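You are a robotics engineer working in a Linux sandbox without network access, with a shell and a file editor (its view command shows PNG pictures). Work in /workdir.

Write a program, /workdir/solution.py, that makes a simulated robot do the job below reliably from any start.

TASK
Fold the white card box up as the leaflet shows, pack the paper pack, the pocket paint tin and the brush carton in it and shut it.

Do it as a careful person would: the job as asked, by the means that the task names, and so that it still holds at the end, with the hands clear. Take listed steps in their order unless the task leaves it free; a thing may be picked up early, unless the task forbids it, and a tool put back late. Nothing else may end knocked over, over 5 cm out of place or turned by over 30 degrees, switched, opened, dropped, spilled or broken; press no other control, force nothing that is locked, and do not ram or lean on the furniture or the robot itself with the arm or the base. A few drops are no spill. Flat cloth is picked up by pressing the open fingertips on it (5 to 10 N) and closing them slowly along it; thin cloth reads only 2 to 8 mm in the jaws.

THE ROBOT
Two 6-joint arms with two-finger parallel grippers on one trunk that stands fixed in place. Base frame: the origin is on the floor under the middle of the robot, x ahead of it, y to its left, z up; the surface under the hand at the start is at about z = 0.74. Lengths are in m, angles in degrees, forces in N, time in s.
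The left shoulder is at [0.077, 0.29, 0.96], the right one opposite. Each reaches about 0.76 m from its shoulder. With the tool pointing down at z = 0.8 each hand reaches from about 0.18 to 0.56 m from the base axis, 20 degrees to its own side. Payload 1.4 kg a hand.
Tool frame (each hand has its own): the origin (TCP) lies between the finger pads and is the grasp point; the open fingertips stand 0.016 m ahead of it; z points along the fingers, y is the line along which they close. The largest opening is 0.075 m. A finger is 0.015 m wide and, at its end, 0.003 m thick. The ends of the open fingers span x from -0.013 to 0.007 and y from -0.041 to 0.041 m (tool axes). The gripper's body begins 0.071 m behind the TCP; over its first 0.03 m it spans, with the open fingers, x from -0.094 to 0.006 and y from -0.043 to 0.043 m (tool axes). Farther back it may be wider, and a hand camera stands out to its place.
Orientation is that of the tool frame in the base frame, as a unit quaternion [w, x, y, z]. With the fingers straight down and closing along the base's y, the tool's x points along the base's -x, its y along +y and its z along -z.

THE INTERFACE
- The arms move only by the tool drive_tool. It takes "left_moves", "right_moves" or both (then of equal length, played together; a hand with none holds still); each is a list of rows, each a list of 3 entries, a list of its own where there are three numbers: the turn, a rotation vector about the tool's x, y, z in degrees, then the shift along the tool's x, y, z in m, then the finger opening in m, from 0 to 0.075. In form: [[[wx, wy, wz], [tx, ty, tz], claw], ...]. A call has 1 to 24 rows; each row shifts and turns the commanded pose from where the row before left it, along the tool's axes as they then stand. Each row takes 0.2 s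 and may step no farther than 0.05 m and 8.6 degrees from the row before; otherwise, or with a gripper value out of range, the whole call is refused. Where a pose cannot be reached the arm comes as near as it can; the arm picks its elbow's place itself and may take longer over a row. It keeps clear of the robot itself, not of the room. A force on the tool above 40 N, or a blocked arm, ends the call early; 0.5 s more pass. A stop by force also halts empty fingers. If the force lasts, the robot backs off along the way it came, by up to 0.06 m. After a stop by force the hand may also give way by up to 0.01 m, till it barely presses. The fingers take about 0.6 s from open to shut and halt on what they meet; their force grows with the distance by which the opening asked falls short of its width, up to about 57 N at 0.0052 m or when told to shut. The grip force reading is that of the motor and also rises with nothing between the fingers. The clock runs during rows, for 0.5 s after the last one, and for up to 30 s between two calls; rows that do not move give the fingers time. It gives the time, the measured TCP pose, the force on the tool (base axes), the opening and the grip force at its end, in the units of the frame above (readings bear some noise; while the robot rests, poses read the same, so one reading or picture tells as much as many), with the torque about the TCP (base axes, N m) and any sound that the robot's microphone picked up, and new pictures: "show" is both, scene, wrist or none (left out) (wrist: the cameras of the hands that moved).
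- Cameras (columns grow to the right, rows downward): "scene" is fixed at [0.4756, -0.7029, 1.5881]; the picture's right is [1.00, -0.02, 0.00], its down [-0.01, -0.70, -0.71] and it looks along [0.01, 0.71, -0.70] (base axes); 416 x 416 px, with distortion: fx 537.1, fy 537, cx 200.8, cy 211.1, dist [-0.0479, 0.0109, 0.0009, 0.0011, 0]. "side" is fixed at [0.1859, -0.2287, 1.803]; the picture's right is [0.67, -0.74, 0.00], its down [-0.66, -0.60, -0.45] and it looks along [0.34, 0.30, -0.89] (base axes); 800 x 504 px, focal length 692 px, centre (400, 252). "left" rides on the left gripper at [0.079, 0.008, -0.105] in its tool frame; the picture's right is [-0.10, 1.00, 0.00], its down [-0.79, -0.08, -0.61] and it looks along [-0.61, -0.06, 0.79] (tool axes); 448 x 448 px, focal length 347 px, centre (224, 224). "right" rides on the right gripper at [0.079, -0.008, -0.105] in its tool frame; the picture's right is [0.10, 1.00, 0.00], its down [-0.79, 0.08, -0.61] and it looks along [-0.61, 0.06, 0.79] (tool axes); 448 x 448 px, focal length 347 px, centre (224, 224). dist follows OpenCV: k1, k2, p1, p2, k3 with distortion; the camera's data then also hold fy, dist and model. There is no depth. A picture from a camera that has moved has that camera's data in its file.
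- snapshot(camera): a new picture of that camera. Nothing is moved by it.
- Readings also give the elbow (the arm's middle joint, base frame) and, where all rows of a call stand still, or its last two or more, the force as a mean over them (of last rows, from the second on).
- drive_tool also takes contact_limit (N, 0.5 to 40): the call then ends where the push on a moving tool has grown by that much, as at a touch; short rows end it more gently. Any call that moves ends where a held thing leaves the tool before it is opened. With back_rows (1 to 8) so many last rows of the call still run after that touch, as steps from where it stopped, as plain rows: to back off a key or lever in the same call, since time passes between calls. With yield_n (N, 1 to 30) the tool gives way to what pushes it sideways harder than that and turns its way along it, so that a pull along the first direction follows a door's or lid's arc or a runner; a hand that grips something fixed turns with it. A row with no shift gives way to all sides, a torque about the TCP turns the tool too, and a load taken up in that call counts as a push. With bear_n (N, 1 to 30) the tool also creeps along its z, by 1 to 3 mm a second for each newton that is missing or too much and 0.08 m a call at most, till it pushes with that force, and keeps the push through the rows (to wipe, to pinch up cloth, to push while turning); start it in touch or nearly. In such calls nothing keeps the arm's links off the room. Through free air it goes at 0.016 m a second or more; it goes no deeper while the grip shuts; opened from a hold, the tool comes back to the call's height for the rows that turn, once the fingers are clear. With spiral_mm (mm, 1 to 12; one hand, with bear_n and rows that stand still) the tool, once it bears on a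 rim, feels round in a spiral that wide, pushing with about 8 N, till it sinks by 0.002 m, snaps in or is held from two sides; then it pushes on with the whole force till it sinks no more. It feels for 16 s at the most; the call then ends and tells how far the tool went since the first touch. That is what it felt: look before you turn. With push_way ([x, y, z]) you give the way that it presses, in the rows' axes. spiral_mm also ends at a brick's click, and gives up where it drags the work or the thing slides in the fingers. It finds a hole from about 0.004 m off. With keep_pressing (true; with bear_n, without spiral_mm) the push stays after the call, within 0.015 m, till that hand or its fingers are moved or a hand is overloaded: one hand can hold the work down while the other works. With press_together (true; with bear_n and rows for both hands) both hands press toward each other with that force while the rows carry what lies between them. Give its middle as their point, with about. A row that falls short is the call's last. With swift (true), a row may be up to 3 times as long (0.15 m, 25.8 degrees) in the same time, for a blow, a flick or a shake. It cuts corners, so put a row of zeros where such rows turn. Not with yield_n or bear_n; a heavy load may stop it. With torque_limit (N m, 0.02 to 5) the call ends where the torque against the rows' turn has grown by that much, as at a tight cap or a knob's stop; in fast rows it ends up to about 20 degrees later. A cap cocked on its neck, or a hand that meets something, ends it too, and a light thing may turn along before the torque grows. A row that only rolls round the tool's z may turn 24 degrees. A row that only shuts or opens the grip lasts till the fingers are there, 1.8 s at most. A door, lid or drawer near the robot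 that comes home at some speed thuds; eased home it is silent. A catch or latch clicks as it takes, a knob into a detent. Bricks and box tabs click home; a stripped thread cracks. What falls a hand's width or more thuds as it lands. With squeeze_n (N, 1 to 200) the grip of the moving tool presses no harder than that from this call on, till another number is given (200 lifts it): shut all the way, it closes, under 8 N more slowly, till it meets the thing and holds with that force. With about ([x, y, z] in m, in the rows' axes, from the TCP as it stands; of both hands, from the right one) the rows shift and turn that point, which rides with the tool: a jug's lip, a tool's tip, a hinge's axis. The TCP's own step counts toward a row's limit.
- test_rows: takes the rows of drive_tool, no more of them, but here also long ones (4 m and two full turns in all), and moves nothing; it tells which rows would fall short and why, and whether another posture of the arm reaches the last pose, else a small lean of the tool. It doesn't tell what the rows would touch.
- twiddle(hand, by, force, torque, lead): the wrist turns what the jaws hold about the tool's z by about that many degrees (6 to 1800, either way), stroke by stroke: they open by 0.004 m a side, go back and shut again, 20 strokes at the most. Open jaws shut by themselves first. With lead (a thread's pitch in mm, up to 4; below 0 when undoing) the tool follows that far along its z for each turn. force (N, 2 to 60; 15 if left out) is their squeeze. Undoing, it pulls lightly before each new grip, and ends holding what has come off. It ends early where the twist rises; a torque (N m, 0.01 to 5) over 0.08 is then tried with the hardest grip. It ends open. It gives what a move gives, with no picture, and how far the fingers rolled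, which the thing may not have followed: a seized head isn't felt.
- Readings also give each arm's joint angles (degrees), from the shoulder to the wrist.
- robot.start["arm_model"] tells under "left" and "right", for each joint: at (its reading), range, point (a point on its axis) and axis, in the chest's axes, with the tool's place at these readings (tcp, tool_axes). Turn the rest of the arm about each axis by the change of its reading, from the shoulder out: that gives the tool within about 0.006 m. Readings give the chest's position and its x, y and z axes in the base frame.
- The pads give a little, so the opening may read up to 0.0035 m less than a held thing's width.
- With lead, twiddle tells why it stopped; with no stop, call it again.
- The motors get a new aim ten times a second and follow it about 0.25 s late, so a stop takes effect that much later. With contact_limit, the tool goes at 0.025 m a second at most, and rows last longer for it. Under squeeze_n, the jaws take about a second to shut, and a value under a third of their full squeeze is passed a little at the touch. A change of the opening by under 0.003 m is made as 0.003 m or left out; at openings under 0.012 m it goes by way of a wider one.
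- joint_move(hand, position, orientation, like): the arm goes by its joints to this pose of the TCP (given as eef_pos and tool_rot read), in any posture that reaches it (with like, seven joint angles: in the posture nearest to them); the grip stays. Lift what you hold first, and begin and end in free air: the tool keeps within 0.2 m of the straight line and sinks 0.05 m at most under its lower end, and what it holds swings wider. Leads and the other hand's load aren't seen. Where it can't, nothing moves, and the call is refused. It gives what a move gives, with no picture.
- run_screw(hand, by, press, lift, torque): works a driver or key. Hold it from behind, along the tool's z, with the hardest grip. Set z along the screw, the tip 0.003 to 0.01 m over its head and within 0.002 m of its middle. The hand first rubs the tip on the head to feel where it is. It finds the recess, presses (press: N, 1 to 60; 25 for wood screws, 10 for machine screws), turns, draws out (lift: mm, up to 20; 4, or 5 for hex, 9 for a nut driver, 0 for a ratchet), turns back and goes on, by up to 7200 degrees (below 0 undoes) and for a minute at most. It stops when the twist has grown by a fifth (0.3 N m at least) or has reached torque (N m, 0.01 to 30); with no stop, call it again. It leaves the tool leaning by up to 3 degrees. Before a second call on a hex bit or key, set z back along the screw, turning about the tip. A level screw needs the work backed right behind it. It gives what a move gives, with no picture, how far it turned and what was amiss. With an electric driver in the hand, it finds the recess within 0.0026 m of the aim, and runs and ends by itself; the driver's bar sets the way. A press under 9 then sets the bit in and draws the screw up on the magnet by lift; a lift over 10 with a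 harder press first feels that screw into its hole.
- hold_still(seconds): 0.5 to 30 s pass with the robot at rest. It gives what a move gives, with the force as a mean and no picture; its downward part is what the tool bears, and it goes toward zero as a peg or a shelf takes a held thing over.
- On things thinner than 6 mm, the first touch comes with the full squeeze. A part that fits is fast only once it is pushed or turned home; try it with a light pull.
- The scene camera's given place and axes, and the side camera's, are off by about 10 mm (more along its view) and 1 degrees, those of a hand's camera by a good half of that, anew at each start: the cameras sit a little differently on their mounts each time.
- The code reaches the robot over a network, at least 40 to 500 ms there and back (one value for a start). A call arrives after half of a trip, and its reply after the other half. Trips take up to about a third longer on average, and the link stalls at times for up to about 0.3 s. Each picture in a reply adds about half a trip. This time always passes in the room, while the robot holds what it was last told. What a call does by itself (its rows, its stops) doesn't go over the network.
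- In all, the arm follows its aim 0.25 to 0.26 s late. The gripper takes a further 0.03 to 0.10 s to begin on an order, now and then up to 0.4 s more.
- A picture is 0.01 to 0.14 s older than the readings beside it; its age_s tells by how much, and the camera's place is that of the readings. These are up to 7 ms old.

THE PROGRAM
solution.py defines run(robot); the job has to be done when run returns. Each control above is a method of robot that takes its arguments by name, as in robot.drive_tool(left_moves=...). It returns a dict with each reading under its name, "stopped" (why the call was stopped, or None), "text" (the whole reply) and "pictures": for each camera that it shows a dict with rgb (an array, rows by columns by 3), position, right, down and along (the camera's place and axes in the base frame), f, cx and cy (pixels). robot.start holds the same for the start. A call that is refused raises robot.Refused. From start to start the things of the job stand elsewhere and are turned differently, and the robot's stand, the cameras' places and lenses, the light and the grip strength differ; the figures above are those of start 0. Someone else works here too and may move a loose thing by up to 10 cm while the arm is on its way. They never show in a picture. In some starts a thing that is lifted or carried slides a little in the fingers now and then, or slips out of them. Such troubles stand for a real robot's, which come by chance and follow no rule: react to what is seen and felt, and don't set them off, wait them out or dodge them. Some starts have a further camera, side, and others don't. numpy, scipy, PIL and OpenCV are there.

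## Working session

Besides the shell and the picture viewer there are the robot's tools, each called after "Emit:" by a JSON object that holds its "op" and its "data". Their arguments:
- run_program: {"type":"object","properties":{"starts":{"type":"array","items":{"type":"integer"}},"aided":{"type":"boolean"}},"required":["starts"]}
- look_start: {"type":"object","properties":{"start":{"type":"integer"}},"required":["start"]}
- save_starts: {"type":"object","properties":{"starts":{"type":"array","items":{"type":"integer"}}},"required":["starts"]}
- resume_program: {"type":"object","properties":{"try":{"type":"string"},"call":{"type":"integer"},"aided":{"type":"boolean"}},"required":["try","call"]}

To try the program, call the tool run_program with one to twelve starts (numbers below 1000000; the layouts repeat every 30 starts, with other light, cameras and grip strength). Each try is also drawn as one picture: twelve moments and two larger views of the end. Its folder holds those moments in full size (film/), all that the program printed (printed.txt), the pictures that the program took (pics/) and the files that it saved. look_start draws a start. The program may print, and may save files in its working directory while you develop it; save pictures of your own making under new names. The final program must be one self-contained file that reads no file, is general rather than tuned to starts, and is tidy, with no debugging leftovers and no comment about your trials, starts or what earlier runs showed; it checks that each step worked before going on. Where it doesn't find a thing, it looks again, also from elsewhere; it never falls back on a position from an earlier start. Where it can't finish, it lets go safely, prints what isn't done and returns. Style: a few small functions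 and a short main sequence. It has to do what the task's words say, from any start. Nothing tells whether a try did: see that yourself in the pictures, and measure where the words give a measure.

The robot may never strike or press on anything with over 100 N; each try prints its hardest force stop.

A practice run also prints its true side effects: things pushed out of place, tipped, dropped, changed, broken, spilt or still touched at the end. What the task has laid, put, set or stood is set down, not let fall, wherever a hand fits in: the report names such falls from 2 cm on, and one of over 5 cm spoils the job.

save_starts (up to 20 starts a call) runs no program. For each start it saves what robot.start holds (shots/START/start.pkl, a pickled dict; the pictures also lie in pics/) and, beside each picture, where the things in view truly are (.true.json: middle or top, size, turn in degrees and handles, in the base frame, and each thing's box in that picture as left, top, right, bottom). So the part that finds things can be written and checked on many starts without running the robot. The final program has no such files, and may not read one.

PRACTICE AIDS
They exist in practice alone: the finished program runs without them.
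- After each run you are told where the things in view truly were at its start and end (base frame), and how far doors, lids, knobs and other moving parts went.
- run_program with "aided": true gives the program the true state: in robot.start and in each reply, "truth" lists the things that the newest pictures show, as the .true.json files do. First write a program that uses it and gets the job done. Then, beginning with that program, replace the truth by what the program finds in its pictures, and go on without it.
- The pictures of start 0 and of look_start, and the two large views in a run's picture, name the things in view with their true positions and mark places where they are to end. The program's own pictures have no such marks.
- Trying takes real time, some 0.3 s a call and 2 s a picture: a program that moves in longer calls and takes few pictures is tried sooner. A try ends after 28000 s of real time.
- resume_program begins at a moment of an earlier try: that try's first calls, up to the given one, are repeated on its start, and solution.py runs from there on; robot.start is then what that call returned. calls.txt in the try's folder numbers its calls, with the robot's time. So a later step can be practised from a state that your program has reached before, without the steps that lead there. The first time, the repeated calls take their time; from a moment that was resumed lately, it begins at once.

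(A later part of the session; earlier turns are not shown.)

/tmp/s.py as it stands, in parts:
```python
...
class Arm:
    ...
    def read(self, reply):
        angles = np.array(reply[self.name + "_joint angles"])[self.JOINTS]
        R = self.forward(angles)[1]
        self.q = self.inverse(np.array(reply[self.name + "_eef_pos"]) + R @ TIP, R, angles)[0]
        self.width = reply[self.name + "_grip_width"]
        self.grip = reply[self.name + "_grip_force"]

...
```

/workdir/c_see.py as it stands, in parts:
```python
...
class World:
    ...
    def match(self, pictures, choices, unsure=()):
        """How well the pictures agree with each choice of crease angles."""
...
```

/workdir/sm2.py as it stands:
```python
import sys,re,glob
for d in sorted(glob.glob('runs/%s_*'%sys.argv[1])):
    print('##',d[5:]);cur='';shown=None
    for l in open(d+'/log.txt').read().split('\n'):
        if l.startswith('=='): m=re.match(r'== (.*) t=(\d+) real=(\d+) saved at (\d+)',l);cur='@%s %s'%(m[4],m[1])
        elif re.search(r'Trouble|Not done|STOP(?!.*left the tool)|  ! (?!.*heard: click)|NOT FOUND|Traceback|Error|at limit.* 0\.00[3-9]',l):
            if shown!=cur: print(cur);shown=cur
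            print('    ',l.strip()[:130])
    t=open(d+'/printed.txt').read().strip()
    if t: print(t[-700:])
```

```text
truly, at the start (base frame, m): white card box middle [0.498, 0.18, 0.741], turned -33.0 degrees; paper pack middle [0.5, -0.081, 0.748], turned -116.0 degrees; white card box inside top [0.499, 0.182, 0.743], turned -33.0 degrees; pocket paint tin middle [0.673, -0.099, 0.749], turned -93.0 degrees; brush carton middle [0.771, -0.177, 0.748], turned 28.0 degrees; white card box left front ear middle [0.349, 0.154, 0.741], turned to -0.0 degrees (shut 90.0, open 0.0); white card box left side middle [0.404, 0.24, 0.741], turned to -0.0 degrees (shut 90.0, open 0.0); white card box front wall middle [0.443, 0.094, 0.741], turned to -0.0 degrees (shut 90.0, open 0.0); white card box left back ear middle [0.458, 0.326, 0.741], turned to 0.0 degrees (shut 90.0, open 0.0); white card box wall top middle [0.428, 0.071, 0.741], turned to -0.0 degrees (shut 90.0, open 0.0); white card box inner wall middle [0.413, 0.047, 0.741], turned to 0.0 degrees (shut 90.0, open 0.0); white card box back wall middle [0.553, 0.266, 0.741], turned to -0.0 degrees (shut 90.0, open 0.0); white card box left lid wing middle [0.521, 0.404, 0.741], turned to 0.0 degrees (shut 90.0, open 0.0); white card box right front ear middle [0.537, 0.034, 0.741], turned to -0.0 degrees (shut 90.0, open 0.0); white card box right side middle [0.592, 0.12, 0.741], turned to 0.0 degrees (shut 90.0, open 0.0); white card box lid middle [0.605, 0.347, 0.741], turned to 0.0 degrees (shut 90.0, open 0.0)
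truly, at the end (base frame, m): white card box middle [0.412, 0.152, 0.741], turned 0.0 degrees; paper pack middle [0.391, 0.186, 0.751], turned 179.0 degrees; white card box inside top [0.412, 0.154, 0.743], turned 0.0 degrees; pocket paint tin middle [0.389, 0.125, 0.752], turned 180.0 degrees; brush carton middle [0.462, 0.157, 0.751], turned -91.0 degrees; white card box left back ear middle [0.354, 0.225, 0.767], turned to 89.4 degrees (shut 90.0, open 0.0); brass thumb nut middle [0.419, 0.65, 0.746], turned -90.0 degrees; white card box back wall middle [0.412, 0.23, 0.767], turned to 87.6 degrees (shut 90.0, open 0.0); brass thumb nut middle [0.419, 0.71, 0.746], turned -90.0 degrees; white card box left lid wing middle [0.331, 0.156, 0.771], turned to 90.7 degrees (shut 90.0, open 0.0); white card box left side middle [0.326, 0.152, 0.767], turned to 89.5 degrees (shut 90.0, open 0.0); white card box right back ear middle [0.471, 0.225, 0.767], turned to 89.5 degrees (shut 90.0, open 0.0); white card box lid middle [0.412, 0.159, 0.79], turned to 93.8 degrees (shut 90.0, open 0.0); white page block middle [0.584, 0.616, 0.801], turned 0.0 degrees
truly, parts that move: white card box left front ear turns from 90 (shut) to 0 (open) degrees: -0 at the start, -1.3 to 154.1 on the way, 89.6 at the end; white card box left side turns from 90 (shut) to 0 (open) degrees: -0 at the start, -0 to 133.9 on the way, 89.5 at the end; white card box front wall turns from 90 (shut) to 0 (open) degrees: -0 at the start, -1.1 to 90.9 on the way, 89.4 at the end; white card box left back ear turns from 90 (shut) to 0 (open) degrees: 0 at the start, 0 to 160.1 on the way, 89.4 at the end; white card box wall top turns from 90 (shut) to 0 (open) degrees: -0 at the start, -0.1 to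 92.2 on the way, 90.9 at the end; white card box inner wall turns from 90 (shut) to 0 (open) degrees: 0 at the start, 0 to 124.2 on the way, 88.3 at the end; white card box back wall turns from 90 (shut) to 0 (open) degrees: -0 at the start, -1.8 to 90.6 on the way, 87.6 at the end; white card box left lid wing turns from 90 (shut) to 0 (open) degrees: 0 at the start, 0 to 156 on the way, 90.7 at the end

start 298: the program ran to its end; ended at 1259 s after 631 calls; force stops 1, the hardest at 40 N; side effects: none; picture: runs/138_start298/film.png
truly, at the start (base frame, m): white card box middle [0.457, 0.153, 0.741], turned 5.0 degrees; paper pack middle [0.413, -0.107, 0.748], turned -107.0 degrees; white card box inside top [0.457, 0.155, 0.743], turned 5.0 degrees; pocket paint tin middle [0.316, -0.038, 0.749], turned -77.0 degrees; brush carton middle [0.526, -0.089, 0.748], turned -153.0 degrees; white card box left side middle [0.346, 0.143, 0.741], turned to 0.0 degrees (shut 90.0, open 0.0); white card box left back ear middle [0.337, 0.244, 0.741], turned to 0.0 degrees (shut 90.0, open 0.0); white card box left front ear middle [0.355, 0.041, 0.741], turned to -0.0 degrees (shut 90.0, open 0.0); white card box left lid wing middle [0.338, 0.345, 0.741], turned to 0.0 degrees (shut 90.0, open 0.0); white card box back wall middle [0.448, 0.255, 0.741], turned to -0.0 degrees (shut 90.0, open 0.0); white card box inner wall middle [0.471, -0.004, 0.741], turned to -0.0 degrees (shut 90.0, open 0.0); white card box wall top middle [0.469, 0.024, 0.741], turned to -0.0 degrees (shut 90.0, open 0.0); white card box front wall middle [0.466, 0.052, 0.741], turned to -0.0 degrees (shut 90.0, open 0.0); white card box lid middle [0.439,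 0.351, 0.741], turned to 0.0 degrees (shut 90.0, open 0.0); white card box right side middle [0.568, 0.163, 0.741], turned to 0.0 degrees (shut 90.0, open 0.0); white card box right back ear middle [0.559, 0.264, 0.741], turned to 0.0 degrees (shut 90.0, open 0.0)
truly, at the end (base frame, m): white card box middle [0.406, 0.162, 0.741], turned 1.0 degrees; paper pack middle [0.38, 0.196, 0.751], turned -178.0 degrees; white card box inside top [0.406, 0.163, 0.743], turned 1.0 degrees; pocket paint tin middle [0.386, 0.135, 0.752], turned -179.0 degrees; brush carton middle [0.455, 0.162, 0.751], turned 91.0 degrees; white card box left back ear middle [0.346, 0.234, 0.767], turned to 89.4 degrees (shut 90.0, open 0.0); brass thumb nut middle [0.319, 0.75, 0.746], turned -90.0 degrees; white card box back wall middle [0.405, 0.239, 0.767], turned to 87.5 degrees (shut 90.0, open 0.0); white card box left lid wing middle [0.324, 0.165, 0.771], turned to 89.7 degrees (shut 90.0, open 0.0); white card box left side middle [0.32, 0.16, 0.767], turned to 89.5 degrees (shut 90.0, open 0.0); white page block middle [0.484, 0.716, 0.801], turned 0.0 degrees; white card box right back ear middle [0.464, 0.236, 0.767], turned to 89.4 degrees (shut 90.0, open 0.0); white card box lid middle [0.406, 0.169, 0.79], turned to 93.8 degrees (shut 90.0, open 0.0); brass thumb nut middle [0.319, 0.81, 0.746], turned -90.0 degrees; blue divider middle [0.49, 0.761, 0.801], turned 0.0 degrees
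truly, parts that move: white card box left side turns from 90 (shut) to 0 (open) degrees: 0 at the start, 0 to 139.2 on the way, 89.5 at the end; white card box left back ear turns from 90 (shut) to 0 (open) degrees: 0 at the start, -9.5 to 159.8 on the way, 89.4 at the end; white card box left front ear turns from 90 (shut) to 0 (open) degrees: -0 at the start, -9.6 to 154.2 on the way, 89.6 at the end; white card box left lid wing turns from 90 (shut) to 0 (open) degrees: 0 at the start, 0 to 154.6 on the way, 89.7 at the end; white card box back wall turns from 90 (shut) to 0 (open) degrees: -0 at the start, -1.2 to 90.5 on the way, 87.5 at the end; white card box inner wall turns from 90 (shut) to 0 (open) degrees: -0 at the start, -0 to 123.4 on the way, 88 at the end; white card box wall top turns from 90 (shut) to 0 (open) degrees: -0 at the start, -0.1 to 92.6 on the way, 92.1 at the end; white card box front wall turns from 90 (shut) to 0 (open) degrees: -0 at the start, -0.7 to 91.5 on the way, 89.5 at the end

start 299: the program ran to its end; ended at 1428 s after 599 calls; force stops 0; side effects: none; picture: runs/138_start299/film.png
truly, at the start (base frame, m): white card box middle [0.401, 0.173, 0.741], turned 13.0 degrees; paper pack middle [0.446, -0.106, 0.748], turned 167.0 degrees; white card box inside top [0.4, 0.174, 0.743], turned 13.0 degrees; pocket paint tin middle [0.3, -0.116, 0.749], turned -1.0 degrees; brush carton middle [0.646, -0.085, 0.748], turned -82.0 degrees; white card box left side middle [0.292, 0.147, 0.741], turned to 0.0 degrees (shut 90.0, open 0.0); white card box left front ear middle [0.315, 0.048, 0.741], turned to -0.0 degrees (shut 90.0, open 0.0); white card box left back ear middle [0.269, 0.246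, 0.741], turned to 0.0 degrees (shut 90.0, open 0.0); white card box front wall middle [0.424, 0.073, 0.741], turned to -0.0 degrees (shut 90.0, open 0.0); white card box back wall middle [0.378, 0.272, 0.741], turned to -0.0 degrees (shut 90.0, open 0.0); white card box wall top middle [0.43, 0.046, 0.741], turned to -0.0 degrees (shut 90.0, open 0.0); white card box inner wall middle [0.437, 0.018, 0.741], turned to -0.0 degrees (shut 90.0, open 0.0); white card box left lid wing middle [0.257, 0.346, 0.741], turned to 0.0 degrees (shut 90.0, open 0.0); white card box right side middle [0.51, 0.198, 0.741], turned to 0.0 degrees (shut 90.0, open 0.0); white card box lid middle [0.356, 0.366, 0.741], turned to 0.0 degrees (shut 90.0, open 0.0); white card box right front ear middle [0.533, 0.098, 0.741], turned to -0.0 degrees (shut 90.0, open 0.0)
truly, at the end (base frame, m): white card box middle [0.408, 0.148, 0.741], turned -1.0 degrees; paper pack middle [0.388, 0.183, 0.751], turned 179.0 degrees; pocket paint tin middle [0.385, 0.121, 0.752], turned 0.0 degrees; brush carton middle [0.455, 0.141, 0.751], turned 89.0 degrees; white card box left back ear middle [0.351, 0.222, 0.767], turned to 89.5 degrees (shut 90.0, open 0.0); brass thumb nut middle [0.319, 0.75, 0.746], turned -90.0 degrees; white card box back wall middle [0.409, 0.226, 0.767], turned to 87.5 degrees (shut 90.0, open 0.0); white card box left lid wing middle [0.326, 0.154, 0.771], turned to 88.2 degrees (shut 90.0, open 0.0); white card box left side middle [0.322, 0.149, 0.767], turned to 89.6 degrees (shut 90.0, open 0.0); white page block middle [0.484, 0.716, 0.801], turned 0.0 degrees; white card box lid middle [0.408, 0.155, 0.79], turned to 93.3 degrees (shut 90.0, open 0.0); white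 card box right back ear middle [0.468, 0.221, 0.767], turned to 89.5 degrees (shut 90.0, open 0.0); brass thumb nut middle [0.319, 0.81, 0.746], turned -90.0 degrees; blue divider middle [0.49, 0.761, 0.801], turned 0.0 degrees
truly, parts that move: white card box left side turns from 90 (shut) to 0 (open) degrees: 0 at the start, 0 to 137.7 on the way, 89.6 at the end; white card box left front ear turns from 90 (shut) to 0 (open) degrees: -0 at the start, -6.4 to 154 on the way, 89.6 at the end; white card box left back ear turns from 90 (shut) to 0 (open) degrees: 0 at the start, -6.4 to 160 on the way, 89.5 at the end; white card box front wall turns from 90 (shut) to 0 (open) degrees: -0 at the start, -0.7 to 91.7 on the way, 89.5 at the end; white card box back wall turns from 90 (shut) to 0 (open) degrees: -0 at the start, -1.5 to 90.5 on the way, 87.5 at the end; white card box wall top turns from 90 (shut) to 0 (open) degrees: -0 at the start, -0.1 to 93.2 on the way, 92.9 at the end; white card box inner wall turns from 90 (shut) to 0 (open) degrees: -0 at the start, -0 to 123.7 on the way, 87.3 at the end; white card box left lid wing turns from 90 (shut) to 0 (open) degrees: 0 at the start, 0 to 150.7 on the way, 88.2 at the end

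start 300: the program ran to its end; ended at 1271 s after 658 calls; force stops 0; side effects: none; picture: runs/138_start300/film.png
truly, at the start (base frame, m): white card box middle [0.475, 0.132, 0.741], turned 18.0 degrees; paper pack middle [0.602, -0.117, 0.748], turned 168.0 degrees; white card box inside top [0.474, 0.134, 0.743], turned 18.0 degrees; pocket paint tin middle [0.498, -0.129, 0.749], turned -110.0 degrees; brush carton middle [0.69, -0.188, 0.748], turned 177.0 degrees; white card box left back ear middle [0.337, 0.194, 0.741], turned to 0.0 degrees (shut 90.0, open 0.0); white card box left side middle [0.368, 0.097, 0.741], turned to 0.0 degrees (shut 90.0, open 0.0); white card box left lid wing middle [0.316, 0.292, 0.741], turned to 0.0 degrees (shut 90.0, open 0.0); white card box back wall middle [0.443, 0.229, 0.741], turned to -0.0 degrees (shut 90.0, open 0.0); white card box left front ear middle [0.401, 0.0, 0.741], turned to -0.0 degrees (shut 90.0, open 0.0); white card box lid middle [0.413, 0.32, 0.741], turned to -0.0 degrees (shut 90.0, open 0.0); white card box front wall middle [0.506, 0.035, 0.741], turned to -0.0 degrees (shut 90.0, open 0.0); white card box wall top middle [0.515, 0.008, 0.741], turned to -0.0 degrees (shut 90.0, open 0.0); white card box inner wall middle [0.524, -0.018, 0.741], turned to -0.0 degrees (shut 90.0, open 0.0); white card box right back ear middle [0.549, 0.263, 0.741], turned to 0.0 degrees (shut 90.0, open 0.0); white card box right side middle [0.581, 0.167, 0.741], turned to -0.0 degrees (shut 90.0, open 0.0)
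truly, at the end (base frame, m): white card box middle [0.411, 0.145, 0.741], turned -1.0 degrees; pocket paint tin middle [0.389, 0.121, 0.752], turned 179.0 degrees; brush carton middle [0.459, 0.144, 0.751], turned 88.0 degrees; white card box left back ear middle [0.355, 0.22, 0.767], turned to 89.4 degrees (shut 90.0, open 0.0); white card box back wall middle [0.413, 0.223, 0.767], turned to 87.5 degrees (shut 90.0, open 0.0); white card box left lid wing middle [0.329, 0.151, 0.771], turned to 87.9 degrees (shut 90.0, open 0.0); white card box left side middle [0.325, 0.147, 0.767], turned to 89.6 degrees (shut 90.0, open 0.0); white card box lid middle [0.411, 0.152, 0.79], turned to 93.5 degrees (shut 90.0, open 0.0); white card box right back ear middle [0.472, 0.217, 0.767], turned to 89.4 degrees (shut 90.0, open 0.0)
truly, parts that move: white card box left back ear turns from 90 (shut) to 0 (open) degrees: 0 at the start, -4.4 to 160.2 on the way, 89.4 at the end; white card box left side turns from 90 (shut) to 0 (open) degrees: 0 at the start, 0 to 136.7 on the way, 89.6 at the end; white card box left lid wing turns from 90 (shut) to 0 (open) degrees: 0 at the start, 0 to 147.4 on the way, 87.9 at the end; white card box back wall turns from 90 (shut) to 0 (open) degrees: -0 at the start, -1.2 to 90.5 on the way, 87.5 at the end; white card box left front ear turns from 90 (shut) to 0 (open) degrees: -0 at the start, -4.4 to 154 on the way, 89.6 at the end; white card box lid turns from 90 (shut) to 0 (open) degrees: -0 at the start, -0.8 to 93.7 on the way, 93.5 at the end; white card box front wall turns from 90 (shut) to 0 (open) degrees: -0 at the start, -1.2 to 91.2 on the way, 89.4 at the end; white card box wall top turns from 90 (shut) to 0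 (open) degrees: -0 at the start, -0.1 to 92.4 on the way, 91.1 at the end

start 301: the program ran to its end; ended at 1284 s after 600 calls; force stops 0; side effects: none; picture: runs/138_start301/film.png
truly, at the start (base frame, m): white card box middle [0.436, 0.172, 0.741], turned 2.0 degrees; paper pack middle [0.46, -0.147, 0.748], turned -83.0 degrees; white card box inside top [0.436, 0.174, 0.743], turned 2.0 degrees; pocket paint tin middle [0.348, -0.155, 0.749], turned -93.0 degrees; brush carton middle [0.58, -0.144, 0.748], turned 17.0 degrees; white card box left side middle [0.325, 0.169, 0.741], turned to 0.0 degrees (shut 90.0, open 0.0); white card box left front ear middle [0.328, 0.066, 0.741], turned to -0.0 degrees (shut 90.0, open 0.0); white card box left back ear middle [0.322, 0.27, 0.741], turned to 0.0 degrees (shut 90.0, open 0.0); white card box front wall middle [0.439, 0.07, 0.741], turned to -0.0 degrees (shut 90.0, open 0.0); white card box back wall middle [0.433, 0.274, 0.741], turned to -0.0 degrees (shut 90.0, open 0.0); white card box wall top middle [0.44, 0.042, 0.741], turned to -0.0 degrees (shut 90.0, open 0.0); white card box inner wall middle [0.441, 0.014, 0.741], turned to -0.0 degrees (shut 90.0, open 0.0); white card box right side middle [0.548, 0.176, 0.741], turned to 0.0 degrees (shut 90.0, open 0.0); white card box left lid wing middle [0.329, 0.37, 0.741], turned to 0.0 degrees (shut 90.0, open 0.0); white card box right front ear middle [0.551, 0.073, 0.741], turned to -0.0 degrees (shut 90.0, open 0.0); white card box right back ear middle [0.544, 0.277, 0.741], turned to 0.0 degrees (shut 90.0, open 0.0)
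truly, at the end (base frame, m): white card box middle [0.405, 0.152, 0.741], turned 2.0 degrees; paper pack middle [0.383, 0.184, 0.751], turned -177.0 degrees; pocket paint tin middle [0.381, 0.124, 0.752], turned -178.0 degrees; brush carton middle [0.454, 0.148, 0.751], turned -88.0 degrees; brass thumb nut middle [0.319, 0.7, 0.746], turned -90.0 degrees; white card box left back ear middle [0.343, 0.223, 0.767], turned to 89.4 degrees (shut 90.0, open 0.0); white card box back wall middle [0.402, 0.229, 0.767], turned to 87.5 degrees (shut 90.0, open 0.0); brass thumb nut middle [0.319, 0.76, 0.746], turned -90.0 degrees; white page block middle [0.484, 0.666, 0.801], turned 0.0 degrees; white card box left lid wing middle [0.322, 0.153, 0.771], turned to 88.9 degrees (shut 90.0, open 0.0); white card box left side middle [0.318, 0.149, 0.767], turned to 89.5 degrees (shut 90.0, open 0.0); blue divider middle [0.49, 0.711, 0.801], turned 0.0 degrees; white card box right back ear middle [0.461, 0.227, 0.767], turned to 89.4 degrees (shut 90.0, open 0.0); white card box lid middle [0.404, 0.159, 0.79], turned to 93.7 degrees (shut 90.0, open 0.0); slotted block middle [0.484, 0.71, 0.753], turned -90.0 degrees; brown page block middle [0.484, 0.754, 0.801], turned 0.0 degrees
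truly, parts that move: white card box left side turns from 90 (shut) to 0 (open) degrees: 0 at the start, 0 to 138.7 on the way, 89.5 at the end; white card box left front ear turns from 90 (shut) to 0 (open) degrees: -0 at the start, -8.6 to 154.2 on the way, 89.6 at the end; white card box left back ear turns from 90 (shut) to 0 (open) degrees: 0 at the start, -8.6 to 159.6 on the way, 89.4 at the end; white card box front wall turns from 90 (shut) to 0 (open) degrees: -0 at the start, -0.8 to 91.2 on the way, 89.4 at the end; white card box back wall turns from 90 (shut) to 0 (open) degrees: -0 at the start, -1.3 to 90.5 on the way, 87.5 at the end; white card box wall top turns from 90 (shut) to 0 (open) degrees: -0 at the start, -0.1 to 92.2 on the way, 90.9 at the end; white card box inner wall turns from 90 (shut) to 0 (open) degrees: -0 at the start, -0 to 123.6 on the way, 88.3 at the end; white card box right side turns from 90 (shut) to 0 (open) degrees: 0 at the start, 0 to 139.3 on the way, 89.5 at the end

start 302: the program ran to its end; ended at 1329 s after 718 calls; force stops 1, the hardest at 40 N; side effects: none; picture: runs/138_start302/film.png
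truly, at the start (base frame, m): white card box middle [0.55, 0.294, 0.741], turned 35.0 degrees; paper pack middle [0.544, -0.012, 0.748], turned -94.0 degrees; white card box inside top [0.549, 0.296, 0.743], turned 35.0 degrees; pocket paint tin middle [0.433, 0.028, 0.749], turned 117.0 degrees; brush carton middle [0.703, -0.062, 0.748], turned 9.0 degrees; white card box left back ear middle [0.4, 0.314, 0.741], turned to 0.0 degrees (shut 90.0, open 0.0); white card box left side middle [0.458, 0.231, 0.741], turned to 0.0 degrees (shut 90.0, open 0.0); white card box left lid wing middle [0.352, 0.402, 0.741], turned to 0.0 degrees (shut 90.0, open 0.0); white card box left front ear middle [0.516, 0.147, 0.741], turned to -0.0 degrees (shut 90.0, open 0.0); white card box back wall middle [0.492, 0.378, 0.741], turned to -0.0 degrees (shut 90.0, open 0.0); white card box lid middle [0.437, 0.457, 0.741], turned to -0.0 degrees (shut 90.0, open 0.0); white card box front wall middle [0.608, 0.211, 0.741], turned to -0.0 degrees (shut 90.0, open 0.0); white card box wall top middle [0.624, 0.187, 0.741], turned to -0.0 degrees (shut 90.0, open 0.0)
truly, at the end (base frame, m): white card box middle [0.414, 0.145, 0.741], turned -1.0 degrees; paper pack middle [0.391, 0.182, 0.751], turned 179.0 degrees; white card box inside top [0.414, 0.147, 0.743], turned -1.0 degrees; pocket paint tin middle [0.388, 0.123, 0.752], turned -2.0 degrees; brush carton middle [0.463, 0.149, 0.751], turned -91.0 degrees; white card box left back ear middle [0.357, 0.22, 0.767], turned to 89.4 degrees (shut 90.0, open 0.0); white card box back wall middle [0.416, 0.223, 0.767], turned to 87.5 degrees (shut 90.0, open 0.0); white card box left lid wing middle [0.331, 0.152,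 0.772], turned to 88.8 degrees (shut 90.0, open 0.0); white card box left side middle [0.327, 0.147, 0.767], turned to 89.7 degrees (shut 90.0, open 0.0); white card box right back ear middle [0.474, 0.218, 0.767], turned to 89.4 degrees (shut 90.0, open 0.0); white card box lid middle [0.414, 0.153, 0.791], turned to 93.1 degrees (shut 90.0, open 0.0)
truly, parts that move: white card box left back ear turns from 90 (shut) to 0 (open) degrees: 0 at the start, -1.5 to 159.5 on the way, 89.4 at the end; white card box left side turns from 90 (shut) to 0 (open) degrees: 0 at the start, 0 to 135.1 on the way, 89.7 at the end; white card box left lid wing turns from 90 (shut) to 0 (open) degrees: 0 at the start, 0 to 154.3 on the way, 88.8 at the end; white card box left front ear turns from 90 (shut) to 0 (open) degrees: -0 at the start, -1.5 to 153.9 on the way, 89.6 at the end; white card box back wall turns from 90 (shut) to 0 (open) degrees: -0 at the start, -1.3 to 90.5 on the way, 87.5 at the end; white card box lid turns from 90 (shut) to 0 (open) degrees: -0 at the start, -1.4 to 95 on the way, 93.1 at the end; white card box front wall turns from 90 (shut) to 0 (open) degrees: -0 at the start, -1.1 to 92.2 on the way, 89.5 at the end; white card box wall top turns from 90 (shut) to 0 (open) degrees: -0 at the start, -0.1 to 93.8 on the way, 93.6 at the end
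```

```bash
cd /workdir && python3 sm2.py 138 | cut -c1-150; cut -c1-150 runs/138_start294/log.txt | head -60; echo; sed -n '/== fold the wings/,$p' runs/138_start293/log.txt | cut -c1-150
```

```text
## 138_start288
@473 pack the paper pack
     Trouble: the right hand does not reach there
## 138_start292
## 138_start293
@553 shut the box
     Trouble: the flap is not to be seen
     STOP 618 stopped in row 17 (left hand): the force on the tool passed its limit at 59 N (the readings are from after the
     Trouble: the lid does not stay shut
     Trouble: the flap is not to be seen
     Not done: shut the box, press the front edge home
## 138_start294
@72 fold the right side
     ! 130 heard: thud, thud
     Trouble: the box is not to be seen
     Trouble: the box is not to be seen
     Trouble: the box is not to be seen
     Not done: fold the right side, fold the left side, fold the left back ear, fold the right back ear, fold the right front ear, fold
## 138_start295
## 138_start296
## 138_start297
@556 pack the brush carton
     566 brush carton NOT FOUND 560 -175 30 score 0.25
     583 brush carton NOT FOUND 555 -176 30 score 0.25
     600 brush carton NOT FOUND 554 -176 30 score 0.25
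     617 brush carton NOT FOUND 554 -174 30 score 0.23
     633 brush carton NOT FOUND 550 -176 27 score 0.25
## 138_start298
@16 make room for folding
     STOP 39 stopped in row 2 (left hand): the force on the tool passed its limit at 40 N (the readings are from after the
## 138_start299
## 138_start300
## 138_start301
## 138_start302
@538 pack the paper pack
     STOP 560 stopped in row 8 (right hand): the force on the tool passed its limit at 40 N (the readings are from after the
== find the blank t=0 real=1 saved at 0
10 see at 532 138 19  
12 see at 530 140 19  
14 see at 532 142 19  
16 see at 533 144 19  
   edge 0.3200000000000002 -0.2839999999999998 [408. 197.  -1.]
== make room for folding t=37 real=23 saved at 16
19 see L 0/nan at 535 144 18  
  prise 62/68 gf10 z-3 lean 33 g57/44 gf9 [nan] guess 18
28 see L 19/nan at 534 143 19  
  prise 64/67 gf13 z-3 lean 30 g55/40 gf8 [nan] guess 30
37 see L 29/nan at 533 143 19  
40 pinched 20 gf17 l(-84,27,34)F(-1,1,2)g3  
41 carried l(-186,149,32)F(-1,1,4)g3  
44 see L 49/nan at 409 197 1  
47 see at 410 197 1  
49 see at 411 197 1  
51 see at 411 197 1  
53 see at 411 197 1  
== fold the right side t=159 real=116 saved at 72
75 see R 1/nan at 410 197 1  
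  prise 68/68 gf14 z-2 lean 25 g50/49 gf0 [nan] guess 4
84 see R 1/nan at 396 199 1  
  prise 70/68 gf14 z-2 lean 24 g51/50 gf0 [nan] guess 4
93 see R 3/nan at 382 199 0  
  prise 69/68 gf14 z-2 lean 25 g50/49 gf0 [nan] guess 6
102 see R 3/nan at 369 200 0  
  prise 70/68 gf14 z-2 lean 24 g62/50 gf10 [nan] guess 12
111 see R 15/nan at 348 200 0  
  prise 68/68 gf10 z-1 lean 23 g58/45 gf10 [nan] guess 23
120 see R 22/nan at 326 199 0  
  prise 68/67 gf8 z-1 lean 22 g55/42 gf9 [nan] guess 27
129 see R 68/nan at 271 161 0 [0.9 0. ] 
  ! 130 heard: thud, thud
133 crushed 12 gf0 l(-26,58,-28)F(-1,0,-2)g32  
139 see R 99/nan at 271 161 0 [0. 0.] 
Trouble: the box is not to be seen
149 see at 271 161 0 [0. 0.] 
Trouble: the box is not to be seen
157 see at 271 161 0 [0. 0.] 
Trouble: the box is not to be seen
Not done: fold the right side, fold the left side, fold the left back ear, fold the right back ear, fold the right front ear, fold the left front ear,

== fold the wings and flap t=592 real=564 saved at 316
320 see at 410 193 -2  
322 clamp r(-57,-74,24)F(1,0,-10)g9  
325 see LW -0/nan at 410 192 -2  
  prise 67/68 gf8 z2 lean 26 g57/46 gf8 [nan] guess 18
334 see LW 16/nan at 409 192 -1  
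  prise 63/68 gf5 z2 lean 25 g53/39 gf12 [nan] guess 31
343 see LW 27/nan at 408 192 -1  
346 pinched 14 gf16 l(-80,211,29)F(-1,-0,-0)g3  
348 bent 120 l(-67,212,27)F(-2,1,-1)g3  
353 see LW 66/nan at 408 192 -1  
357 crushed 25 gf0 l(-54,217,9)F(1,-0,-23)g23  
363 see LW 81/nan at 408 192 -1  
367 crushed 23 gf0 l(-55,216,9)F(1,-0,-23)g24  
373 see LW 83/nan at 408 192 -1  
377 see RW 0/nan at 408 192 -2  
  prise 72/68 gf16 z1 lean 22 g65/51 gf9 [nan] guess 18
386 see RW 18/nan at 409 192 -1  
  prise 72/68 gf14 z0 lean 20 g59/46 gf8 [nan] guess 31
395 see RW 31/nan at 409 192 -1  
398 pinched 17 gf10 l(82,216,25)F(0,-1,-0)g3  
400 bent 130 l(64,217,19)F(4,1,-5)g3  
405 see RW 71/nan at 410 193 -2  
409 crushed 22 gf0 l(36,207,-0)F(0,0,-24)g22  
415 see RW 91/nan at 411 193 -2  
418 see flap 2/nan at 410 193 -2  
421 see flap 2/nan at 410 193 -2  
  prise 67/68 gf8 z2 lean 24 g62/47 gf7 [nan] guess 18
430 see flap 19/nan at 410 194 -2  
  prise 66/67 gf10 z2 lean 23 g56/41 gf9 [nan] guess 34
439 see flap 29/nan at 410 196 -2  
442 pinched 17 gf6 l(-27,270,25)F(1,-1,2)g4  
444 bent 108 l(-27,262,25)F(1,-0,4)g2  
449 see flap 59/nan at 411 194 -2  
452 see at 409 189 -2  
== pack the paper pack t=814 real=1000 saved at 452
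455 paper pack found 422 -158 99 score 1.80 
   floor -2.5
458 picked gf11 r(25,-349,3)F(0,0,4)g55  
  STOP 459 stopped in row 8 (right hand): the held thing left the tool; the commanded pose is now the measured one
459 set down r(16,-290,35)F(-14,21,71)g32  
464 paper pack found 425 -137 90 score 1.47 
466 paper pack found 427 -141 93 score 1.82 
   floor -2.5
469 picked gf11 r(26,-331,0)F(-0,1,5)g55  
471 set down r(-6,-170,3)F(-1,1,-3)g55  
477 paper pack found 411 18 0 score 1.91 
479 paper pack found 409 22 0 score 1.89 
   floor 2.4
482 picked gf12 l(6,-168,8)F(1,0,4)g55  
485 see at 409 189 -2  
486 slid 3 l(-25,33,76)F(1,0,1)g55  
488 set down l(-27,36,10)F(-0,1,-6)g55  
492 paper pack found 385 226 0 score 1.85 
== pack the paint tin t=890 real=1069 saved at 492
495 paint tin found 306 -180 63 score 1.60 
   floor -1.3
498 picked gf12 r(-94,-370,4)F(1,0,4)g45  
500 set down r(-7,-168,6)F(-1,1,-5)g45  
505 paint tin found 401 19 0 score 1.65 
   floor 2.9
508 picked gf11 l(-2,-168,11)F(1,0,4)g45  
511 see at 409 190 -1 [0.6 0.6] 
512 slid 6 l(-22,-25,72)F(1,0,2)g45  
514 set down l(-24,-22,12)F(-0,-0,-8)g45  
518 paint tin found 387 168 0 score 1.57 
== pack the brush carton t=945 real=1120 saved at 518
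521 brush carton found 552 -118 102 score 1.63 
523 on item r(162,-303,9)F(2,1,-8)g0  
524 towed r(111,-308,9)F(-2,1,-8)g0  
528 brush carton found 510 -125 102 score 1.42 
530 brush carton found 512 -129 102 score 1.46 
   floor -1.7
533 picked gf12 r(110,-319,4)F(-0,0,5)g23  
535 set down r(-7,-171,4)F(-0,0,-5)g23  
540 brush carton found 406 17 0 score 1.62 
   floor 1.5
543 picked gf9 l(2,-170,8)F(1,-0,5)g23  
546 see at 409 190 -2  
547 slid 0 l(52,8,76)F(0,0,-0)g23  
549 set down l(50,7,10)F(1,0,-4)g24  
553 brush carton found 459 193 90 score 1.46 
== shut the box t=1018 real=1188 saved at 553
558 see at 409 190 -2 [0.6 0.7] 
560 clamp r(-58,-72,25)F(-0,0,-9)g9  
561 carried r(-59,-109,25)F(0,-2,-6)g9  
564 see at 402 152 0 [0.7 0.6] 
565 pinched l(80,232,19)F(-0,-0,-2)g2  
566 lifted l(85,159,135)F(-3,-3,2)g2  
573 corner l(18,40,178)F(-0,-1,-6)g43  
579 notch l(37,43,95)F(-0,-4,-15)g60 r(10,-120,118)F(-2,-4,3)g0  
saved at 579
   lid 149.5 0.2025032
Trouble: the flap is not to be seen
591 see back 37/nan lid 35/nan at 414 149 -1  
595 see at 413 148 -1 [0.5 0.7] 
597 clamp r(-56,-73,26)F(-0,-0,-8)g9  
598 carried r(-56,-74,28)F(-1,-0,-6)g9  
600 see at 409 143 -1 [0.6 0.6] 
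605 corner l(17,43,171)F(-0,-1,-4)g44  
611 notch l(38,31,135)F(4,-4,-20)g64 r(11,-119,118)F(-2,-4,3)g0  
saved at 611
   lid 162.0 0.32082748
614 push l(38,32,135)F(4,-5,-21)g64 r(6,-82,68)F(2,5,-3)g0  
615 push l(37,31,135)F(4,-5,-20)g64 r(5,-69,70)F(2,5,-3)g0  
616 push l(37,31,135)F(3,-6,-20)g64 r(4,-53,86)F(0,2,-1)g0  
617 push l(38,31,135)F(3,-6,-20)g64 r(4,-49,84)F(1,4,-1)g0  
  STOP 618 stopped in row 17 (left hand): the force on the tool passed its limit at 59 N (the readings are from after the
618 down l(52,18,123)F(7,-7,-36)g67 r(6,-49,83)F(-0,-0,1)g0  
  STOP 620 stopped in row 12 (left hand): the held thing left the tool; the commanded pose is now the measured one
621 pressed l(25,52,52)F(0,1,-21)g57 r(10,-119,99)F(-2,-4,3)g0  
   showing 0.31953523
   scores -75.0 [-114. -152. -162. -171. -155.]
   scores 216.0 [-6.  6. 25. 19. 14.]
631 see back 35/nan lid 20/nan at 418 190 0  
Trouble: the lid does not stay shut
640 see at 418 190 0 [0.7 0.5] 
644 see at 418 191 0 [0.5 0.7] 
646 clamp r(-57,-72,25)F(0,-0,-9)g9  
647 carried r(-66,-109,26)F(1,-2,-7)g9  
649 see at 407 154 -0 [0.5 0.7] 
654 corner l(16,43,168)F(-1,-0,-2)g43  
660 notch l(15,54,52)F(0,0,1)g60 r(8,-120,117)F(-3,-5,3)g0  
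saved at 660
   lid 161.0 0.19621897
Trouble: the flap is not to be seen
Not done: shut the box, press the front edge home
```

View /workdir/runs/138_start294/film.png

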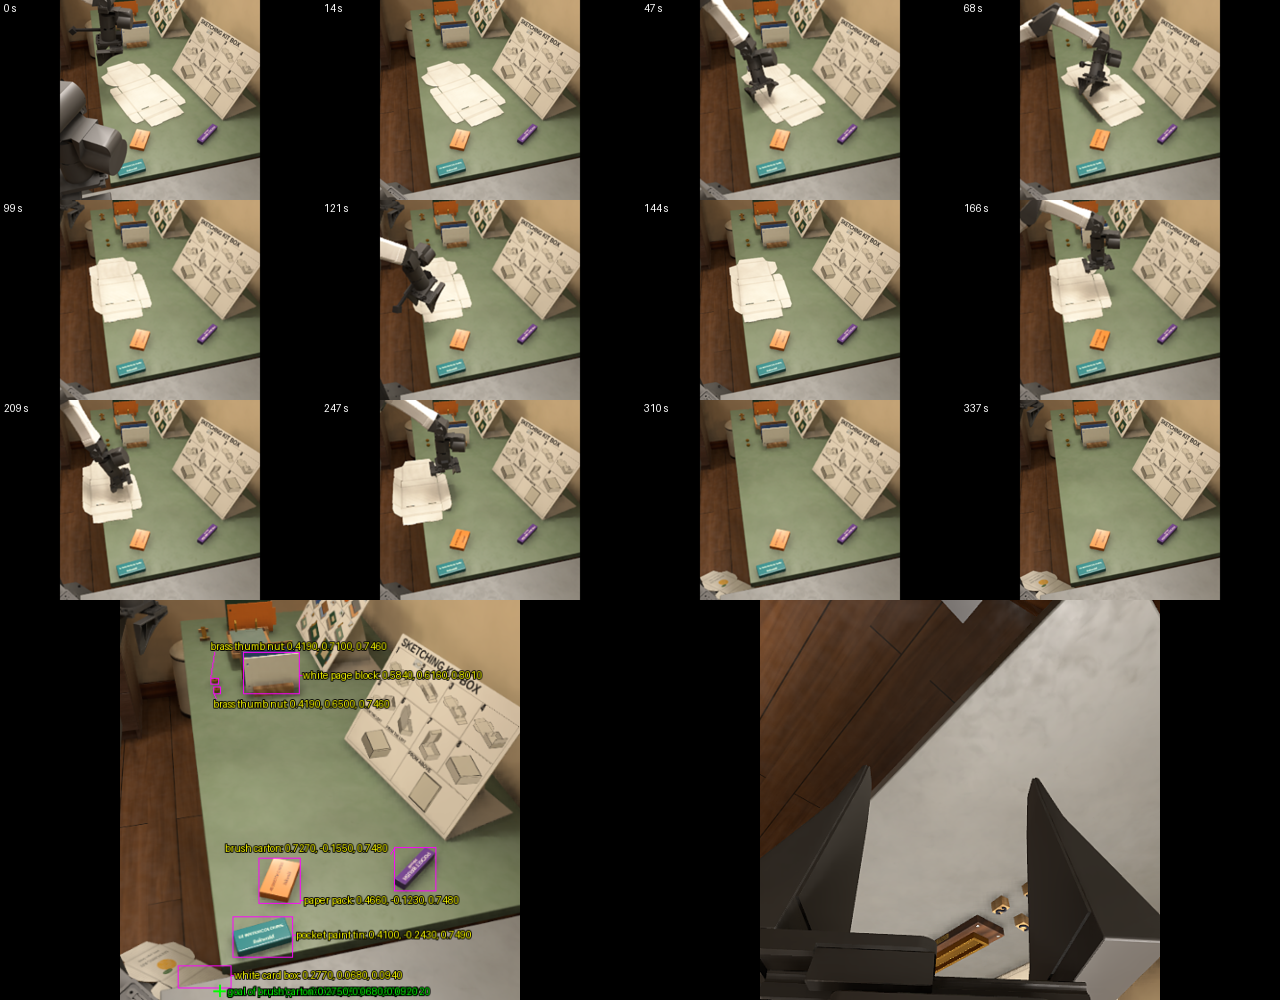

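```bash
cd /workdir && cat > drift.py <<'E'
import glob,re,sys
for f in sorted(sum([glob.glob(f'runs/{r}_start*/log.txt') for r in sys.argv[2:]],[])):
    L=open(f).read().split('\n');out=[];last=None;pr=None
    for l in L:
        if m:=re.match(r'\s+prise (\d+)/(\d+) gf(\d+) z(-?\d+) lean (\d+) g(\d+)/(\d+) gf(\d+)',l): pr=m
        elif m:=re.match(r'\d+ see (\w+) (-?\d+)/\w+ at (\d+) (\d+)',l):
            cur=[int(x) for x in m.groups()[1:]]
            if pr and last and m[1]==sys.argv[1]: out.append('%d>%d(%+d,%+d gf%s/%s z%s l%s)'%(last[0],cur[0],cur[1]-last[1],cur[2]-last[2],pr[3],pr[8],pr[4],pr[5]))
            last=cur;pr=None
    print(f[5:17],*out)
E
python3 drift.py R 130 131 136 138
```

```text
130_start255 1>19(+1,+0 gf14/8 z1 l29) 19>28(-4,-1 gf8/7 z0 l25)
130_start264 1>3(-11,+1 gf14/0 z-2 l26) 3>16(-14,+2 gf10/9 z-3 l27) 16>21(-22,+1 gf9/9 z-2 l23) 21>27(-20,+0 gf10/6 z-2 l22)
130_start265 1>18(-5,+0 gf11/9 z-0 l28) 18>29(-5,-1 gf12/9 z0 l26)
130_start266 2>6(-6,-1 gf16/0 z-1 l28) 6>19(-11,+0 gf11/10 z-2 l28) 19>28(-13,-1 gf10/9 z-2 l26)
130_start267 0>19(-3,-1 gf13/7 z0 l28) 19>28(-13,-1 gf14/8 z-1 l24)
130_start268 0>19(+0,-1 gf16/7 z2 l28) 19>29(-1,+0 gf10/8 z1 l26)
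130_start269 2>17(-4,+0 gf7/8 z0 l28) 17>26(-11,-2 gf9/7 z-0 l25)
131_start267 0>19(-1,+0 gf12/8 z-1 l28) 19>28(-14,-1 gf7/9 z-1 l25)
131_start270 2>11(-9,+0 gf15/0 z0 l27) 11>21(-17,-1 gf10/7 z-0 l26) 21>30(-10,-1 gf9/8 z0 l25)
131_start271 1>20(+2,+0 gf9/8 z1 l27) 20>31(-1,-1 gf11/8 z1 l26)
131_start272 1>5(-6,+0 gf9/0 z-1 l26) 5>18(-16,-1 gf10/9 z-2 l25) 18>27(-10,-1 gf10/10 z-2 l25)
131_start273 1>16(-8,+1 gf11/7 z-2 l27) 16>24(-17,-2 gf10/8 z-2 l25)
131_start274 1>17(-9,-1 gf9/8 z-1 l27) 17>26(-7,-1 gf8/8 z-2 l26)
131_start275 1>12(-5,-1 gf9/0 z1 l28) 12>26(-1,+0 gf10/8 z1 l28)
131_start276 0>16(-12,+0 gf14/10 z-2 l27) 16>26(-10,-1 gf10/10 z-2 l26)
131_start277 1>21(+1,+0 gf14/8 z1 l29) 21>32(-1,+0 gf13/8 z1 l26)
131_start278 1>19(-7,+0 gf8/7 z-1 l29) 19>27(-12,-1 gf8/8 z-1 l26)
131_start279 1>20(+1,+0 gf11/9 z0 l28) 20>31(-3,-1 gf9/6 z-0 l26)
131_start280 0>19(-4,+0 gf16/4 z2 l29) 19>30(+0,+0 gf13/9 z2 l26)
136_start274 1>6(-5,-1 gf15/0 z-1 l27) 6>18(-13,-1 gf10/7 z-2 l26) 18>27(-9,-1 gf9/8 z-2 l25)
136_start281 1>18(-4,-1 gf14/8 z1 l28) 18>29(+1,-1 gf12/8 z0 l26)
136_start282 0>19(+1,-1 gf15/8 z1 l30) 19>30(-1,-1 gf7/8 z0 l28)
136_start283 1>19(+0,+0 gf16/7 z1 l30) 19>29(+0,-1 gf9/8 z0 l28)
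136_start284 1>19(+1,+0 gf13/9 z-1 l28) 19>29(-5,+0 gf12/8 z-1 l24)
136_start285 1>19(+1,+0 gf11/8 z1 l29) 19>31(+0,+0 gf10/8 z0 l28)
136_start286 1>2(-10,+1 gf10/0 z-1 l27) 2>5(-9,-1 gf7/0 z-2 l28) 5>14(-21,+0 gf15/10 z-2 l24) 14>22(-20,+0 gf9/8 z-1 l26) 22>28(-16,+0 gf7/10 z-1 l24)
136_start287 1>17(-5,+0 gf14/8 z-0 l29) 17>25(-13,-1 gf8/8 z-1 l25)
136_start288 0>16(-8,-1 gf14/10 z-1 l26) 16>24(-14,-1 gf14/9 z-1 l24)
136_start289 0>6(-4,-1 gf13/0 z0 l27) 6>20(-11,-3 gf15/8 z-1 l26) 20>29(-12,-2 gf10/8 z-1 l24)
136_start290 0>12(-5,+0 gf8/0 z-0 l27) 12>23(-11,-1 gf10/6 z-1 l25)
136_start291 0>20(+1,+0 gf16/9 z0 l28) 20>30(-6,-1 gf9/8 z0 l25)
138_start288 0>16(-7,+0 gf9/9 z-2 l27) 16>24(-16,-1 gf8/9 z-1 l23)
138_start292 1>5(-8,+0 gf13/0 z0 l27) 5>17(-14,+0 gf11/9 z-0 l26) 17>27(-10,+0 gf10/9 z0 l25)
138_start293 0>19(-1,-1 gf8/7 z1 l29) 19>28(+0,+0 gf10/9 z1 l25)
138_start294 1>1(-14,+2 gf14/0 z-2 l25) 1>3(-14,+0 gf14/0 z-2 l24) 3>3(-13,+1 gf14/0 z-2 l25) 3>15(-21,+0 gf14/10 z-2 l24) 15>22(-22,-1 gf10/10 z-1 l23) 22>68(-55,-38 gf8/9 z-1 l22)
138_start295 1>18(-6,+0 gf10/8 z-1 l28) 18>31(-13,+0 gf13/6 z-0 l27)
138_start296 1>6(-5,-1 gf17/0 z-1 l28) 6>16(-16,+0 gf11/10 z-2 l26) 16>25(-10,-1 gf11/6 z-2 l26)
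138_start297 1>17(-6,-1 gf14/7 z-0 l27) 17>29(-10,-1 gf13/7 z-0 l25)
138_start298 1>19(+1,+0 gf13/9 z1 l28) 19>29(-1,-1 gf10/4 z1 l26)
138_start299 1>19(-5,+0 gf12/7 z0 l28) 19>31(+0,-1 gf14/8 z-0 l27)
138_start300 1>9(-10,-1 gf16/0 z0 l27) 9>22(-12,+0 gf10/7 z-0 l26) 22>39(-15,-2 gf9/0 z-0 l23)
138_start301 1>18(+0,-1 gf8/7 z2 l29) 18>29(-1,+0 gf8/8 z1 l27)
138_start302 1>2(-9,+0 gf14/0 z-2 l26) 2>15(-18,-1 gf15/8 z-2 l26) 15>24(-14,-2 gf9/9 z-2 l24)
```

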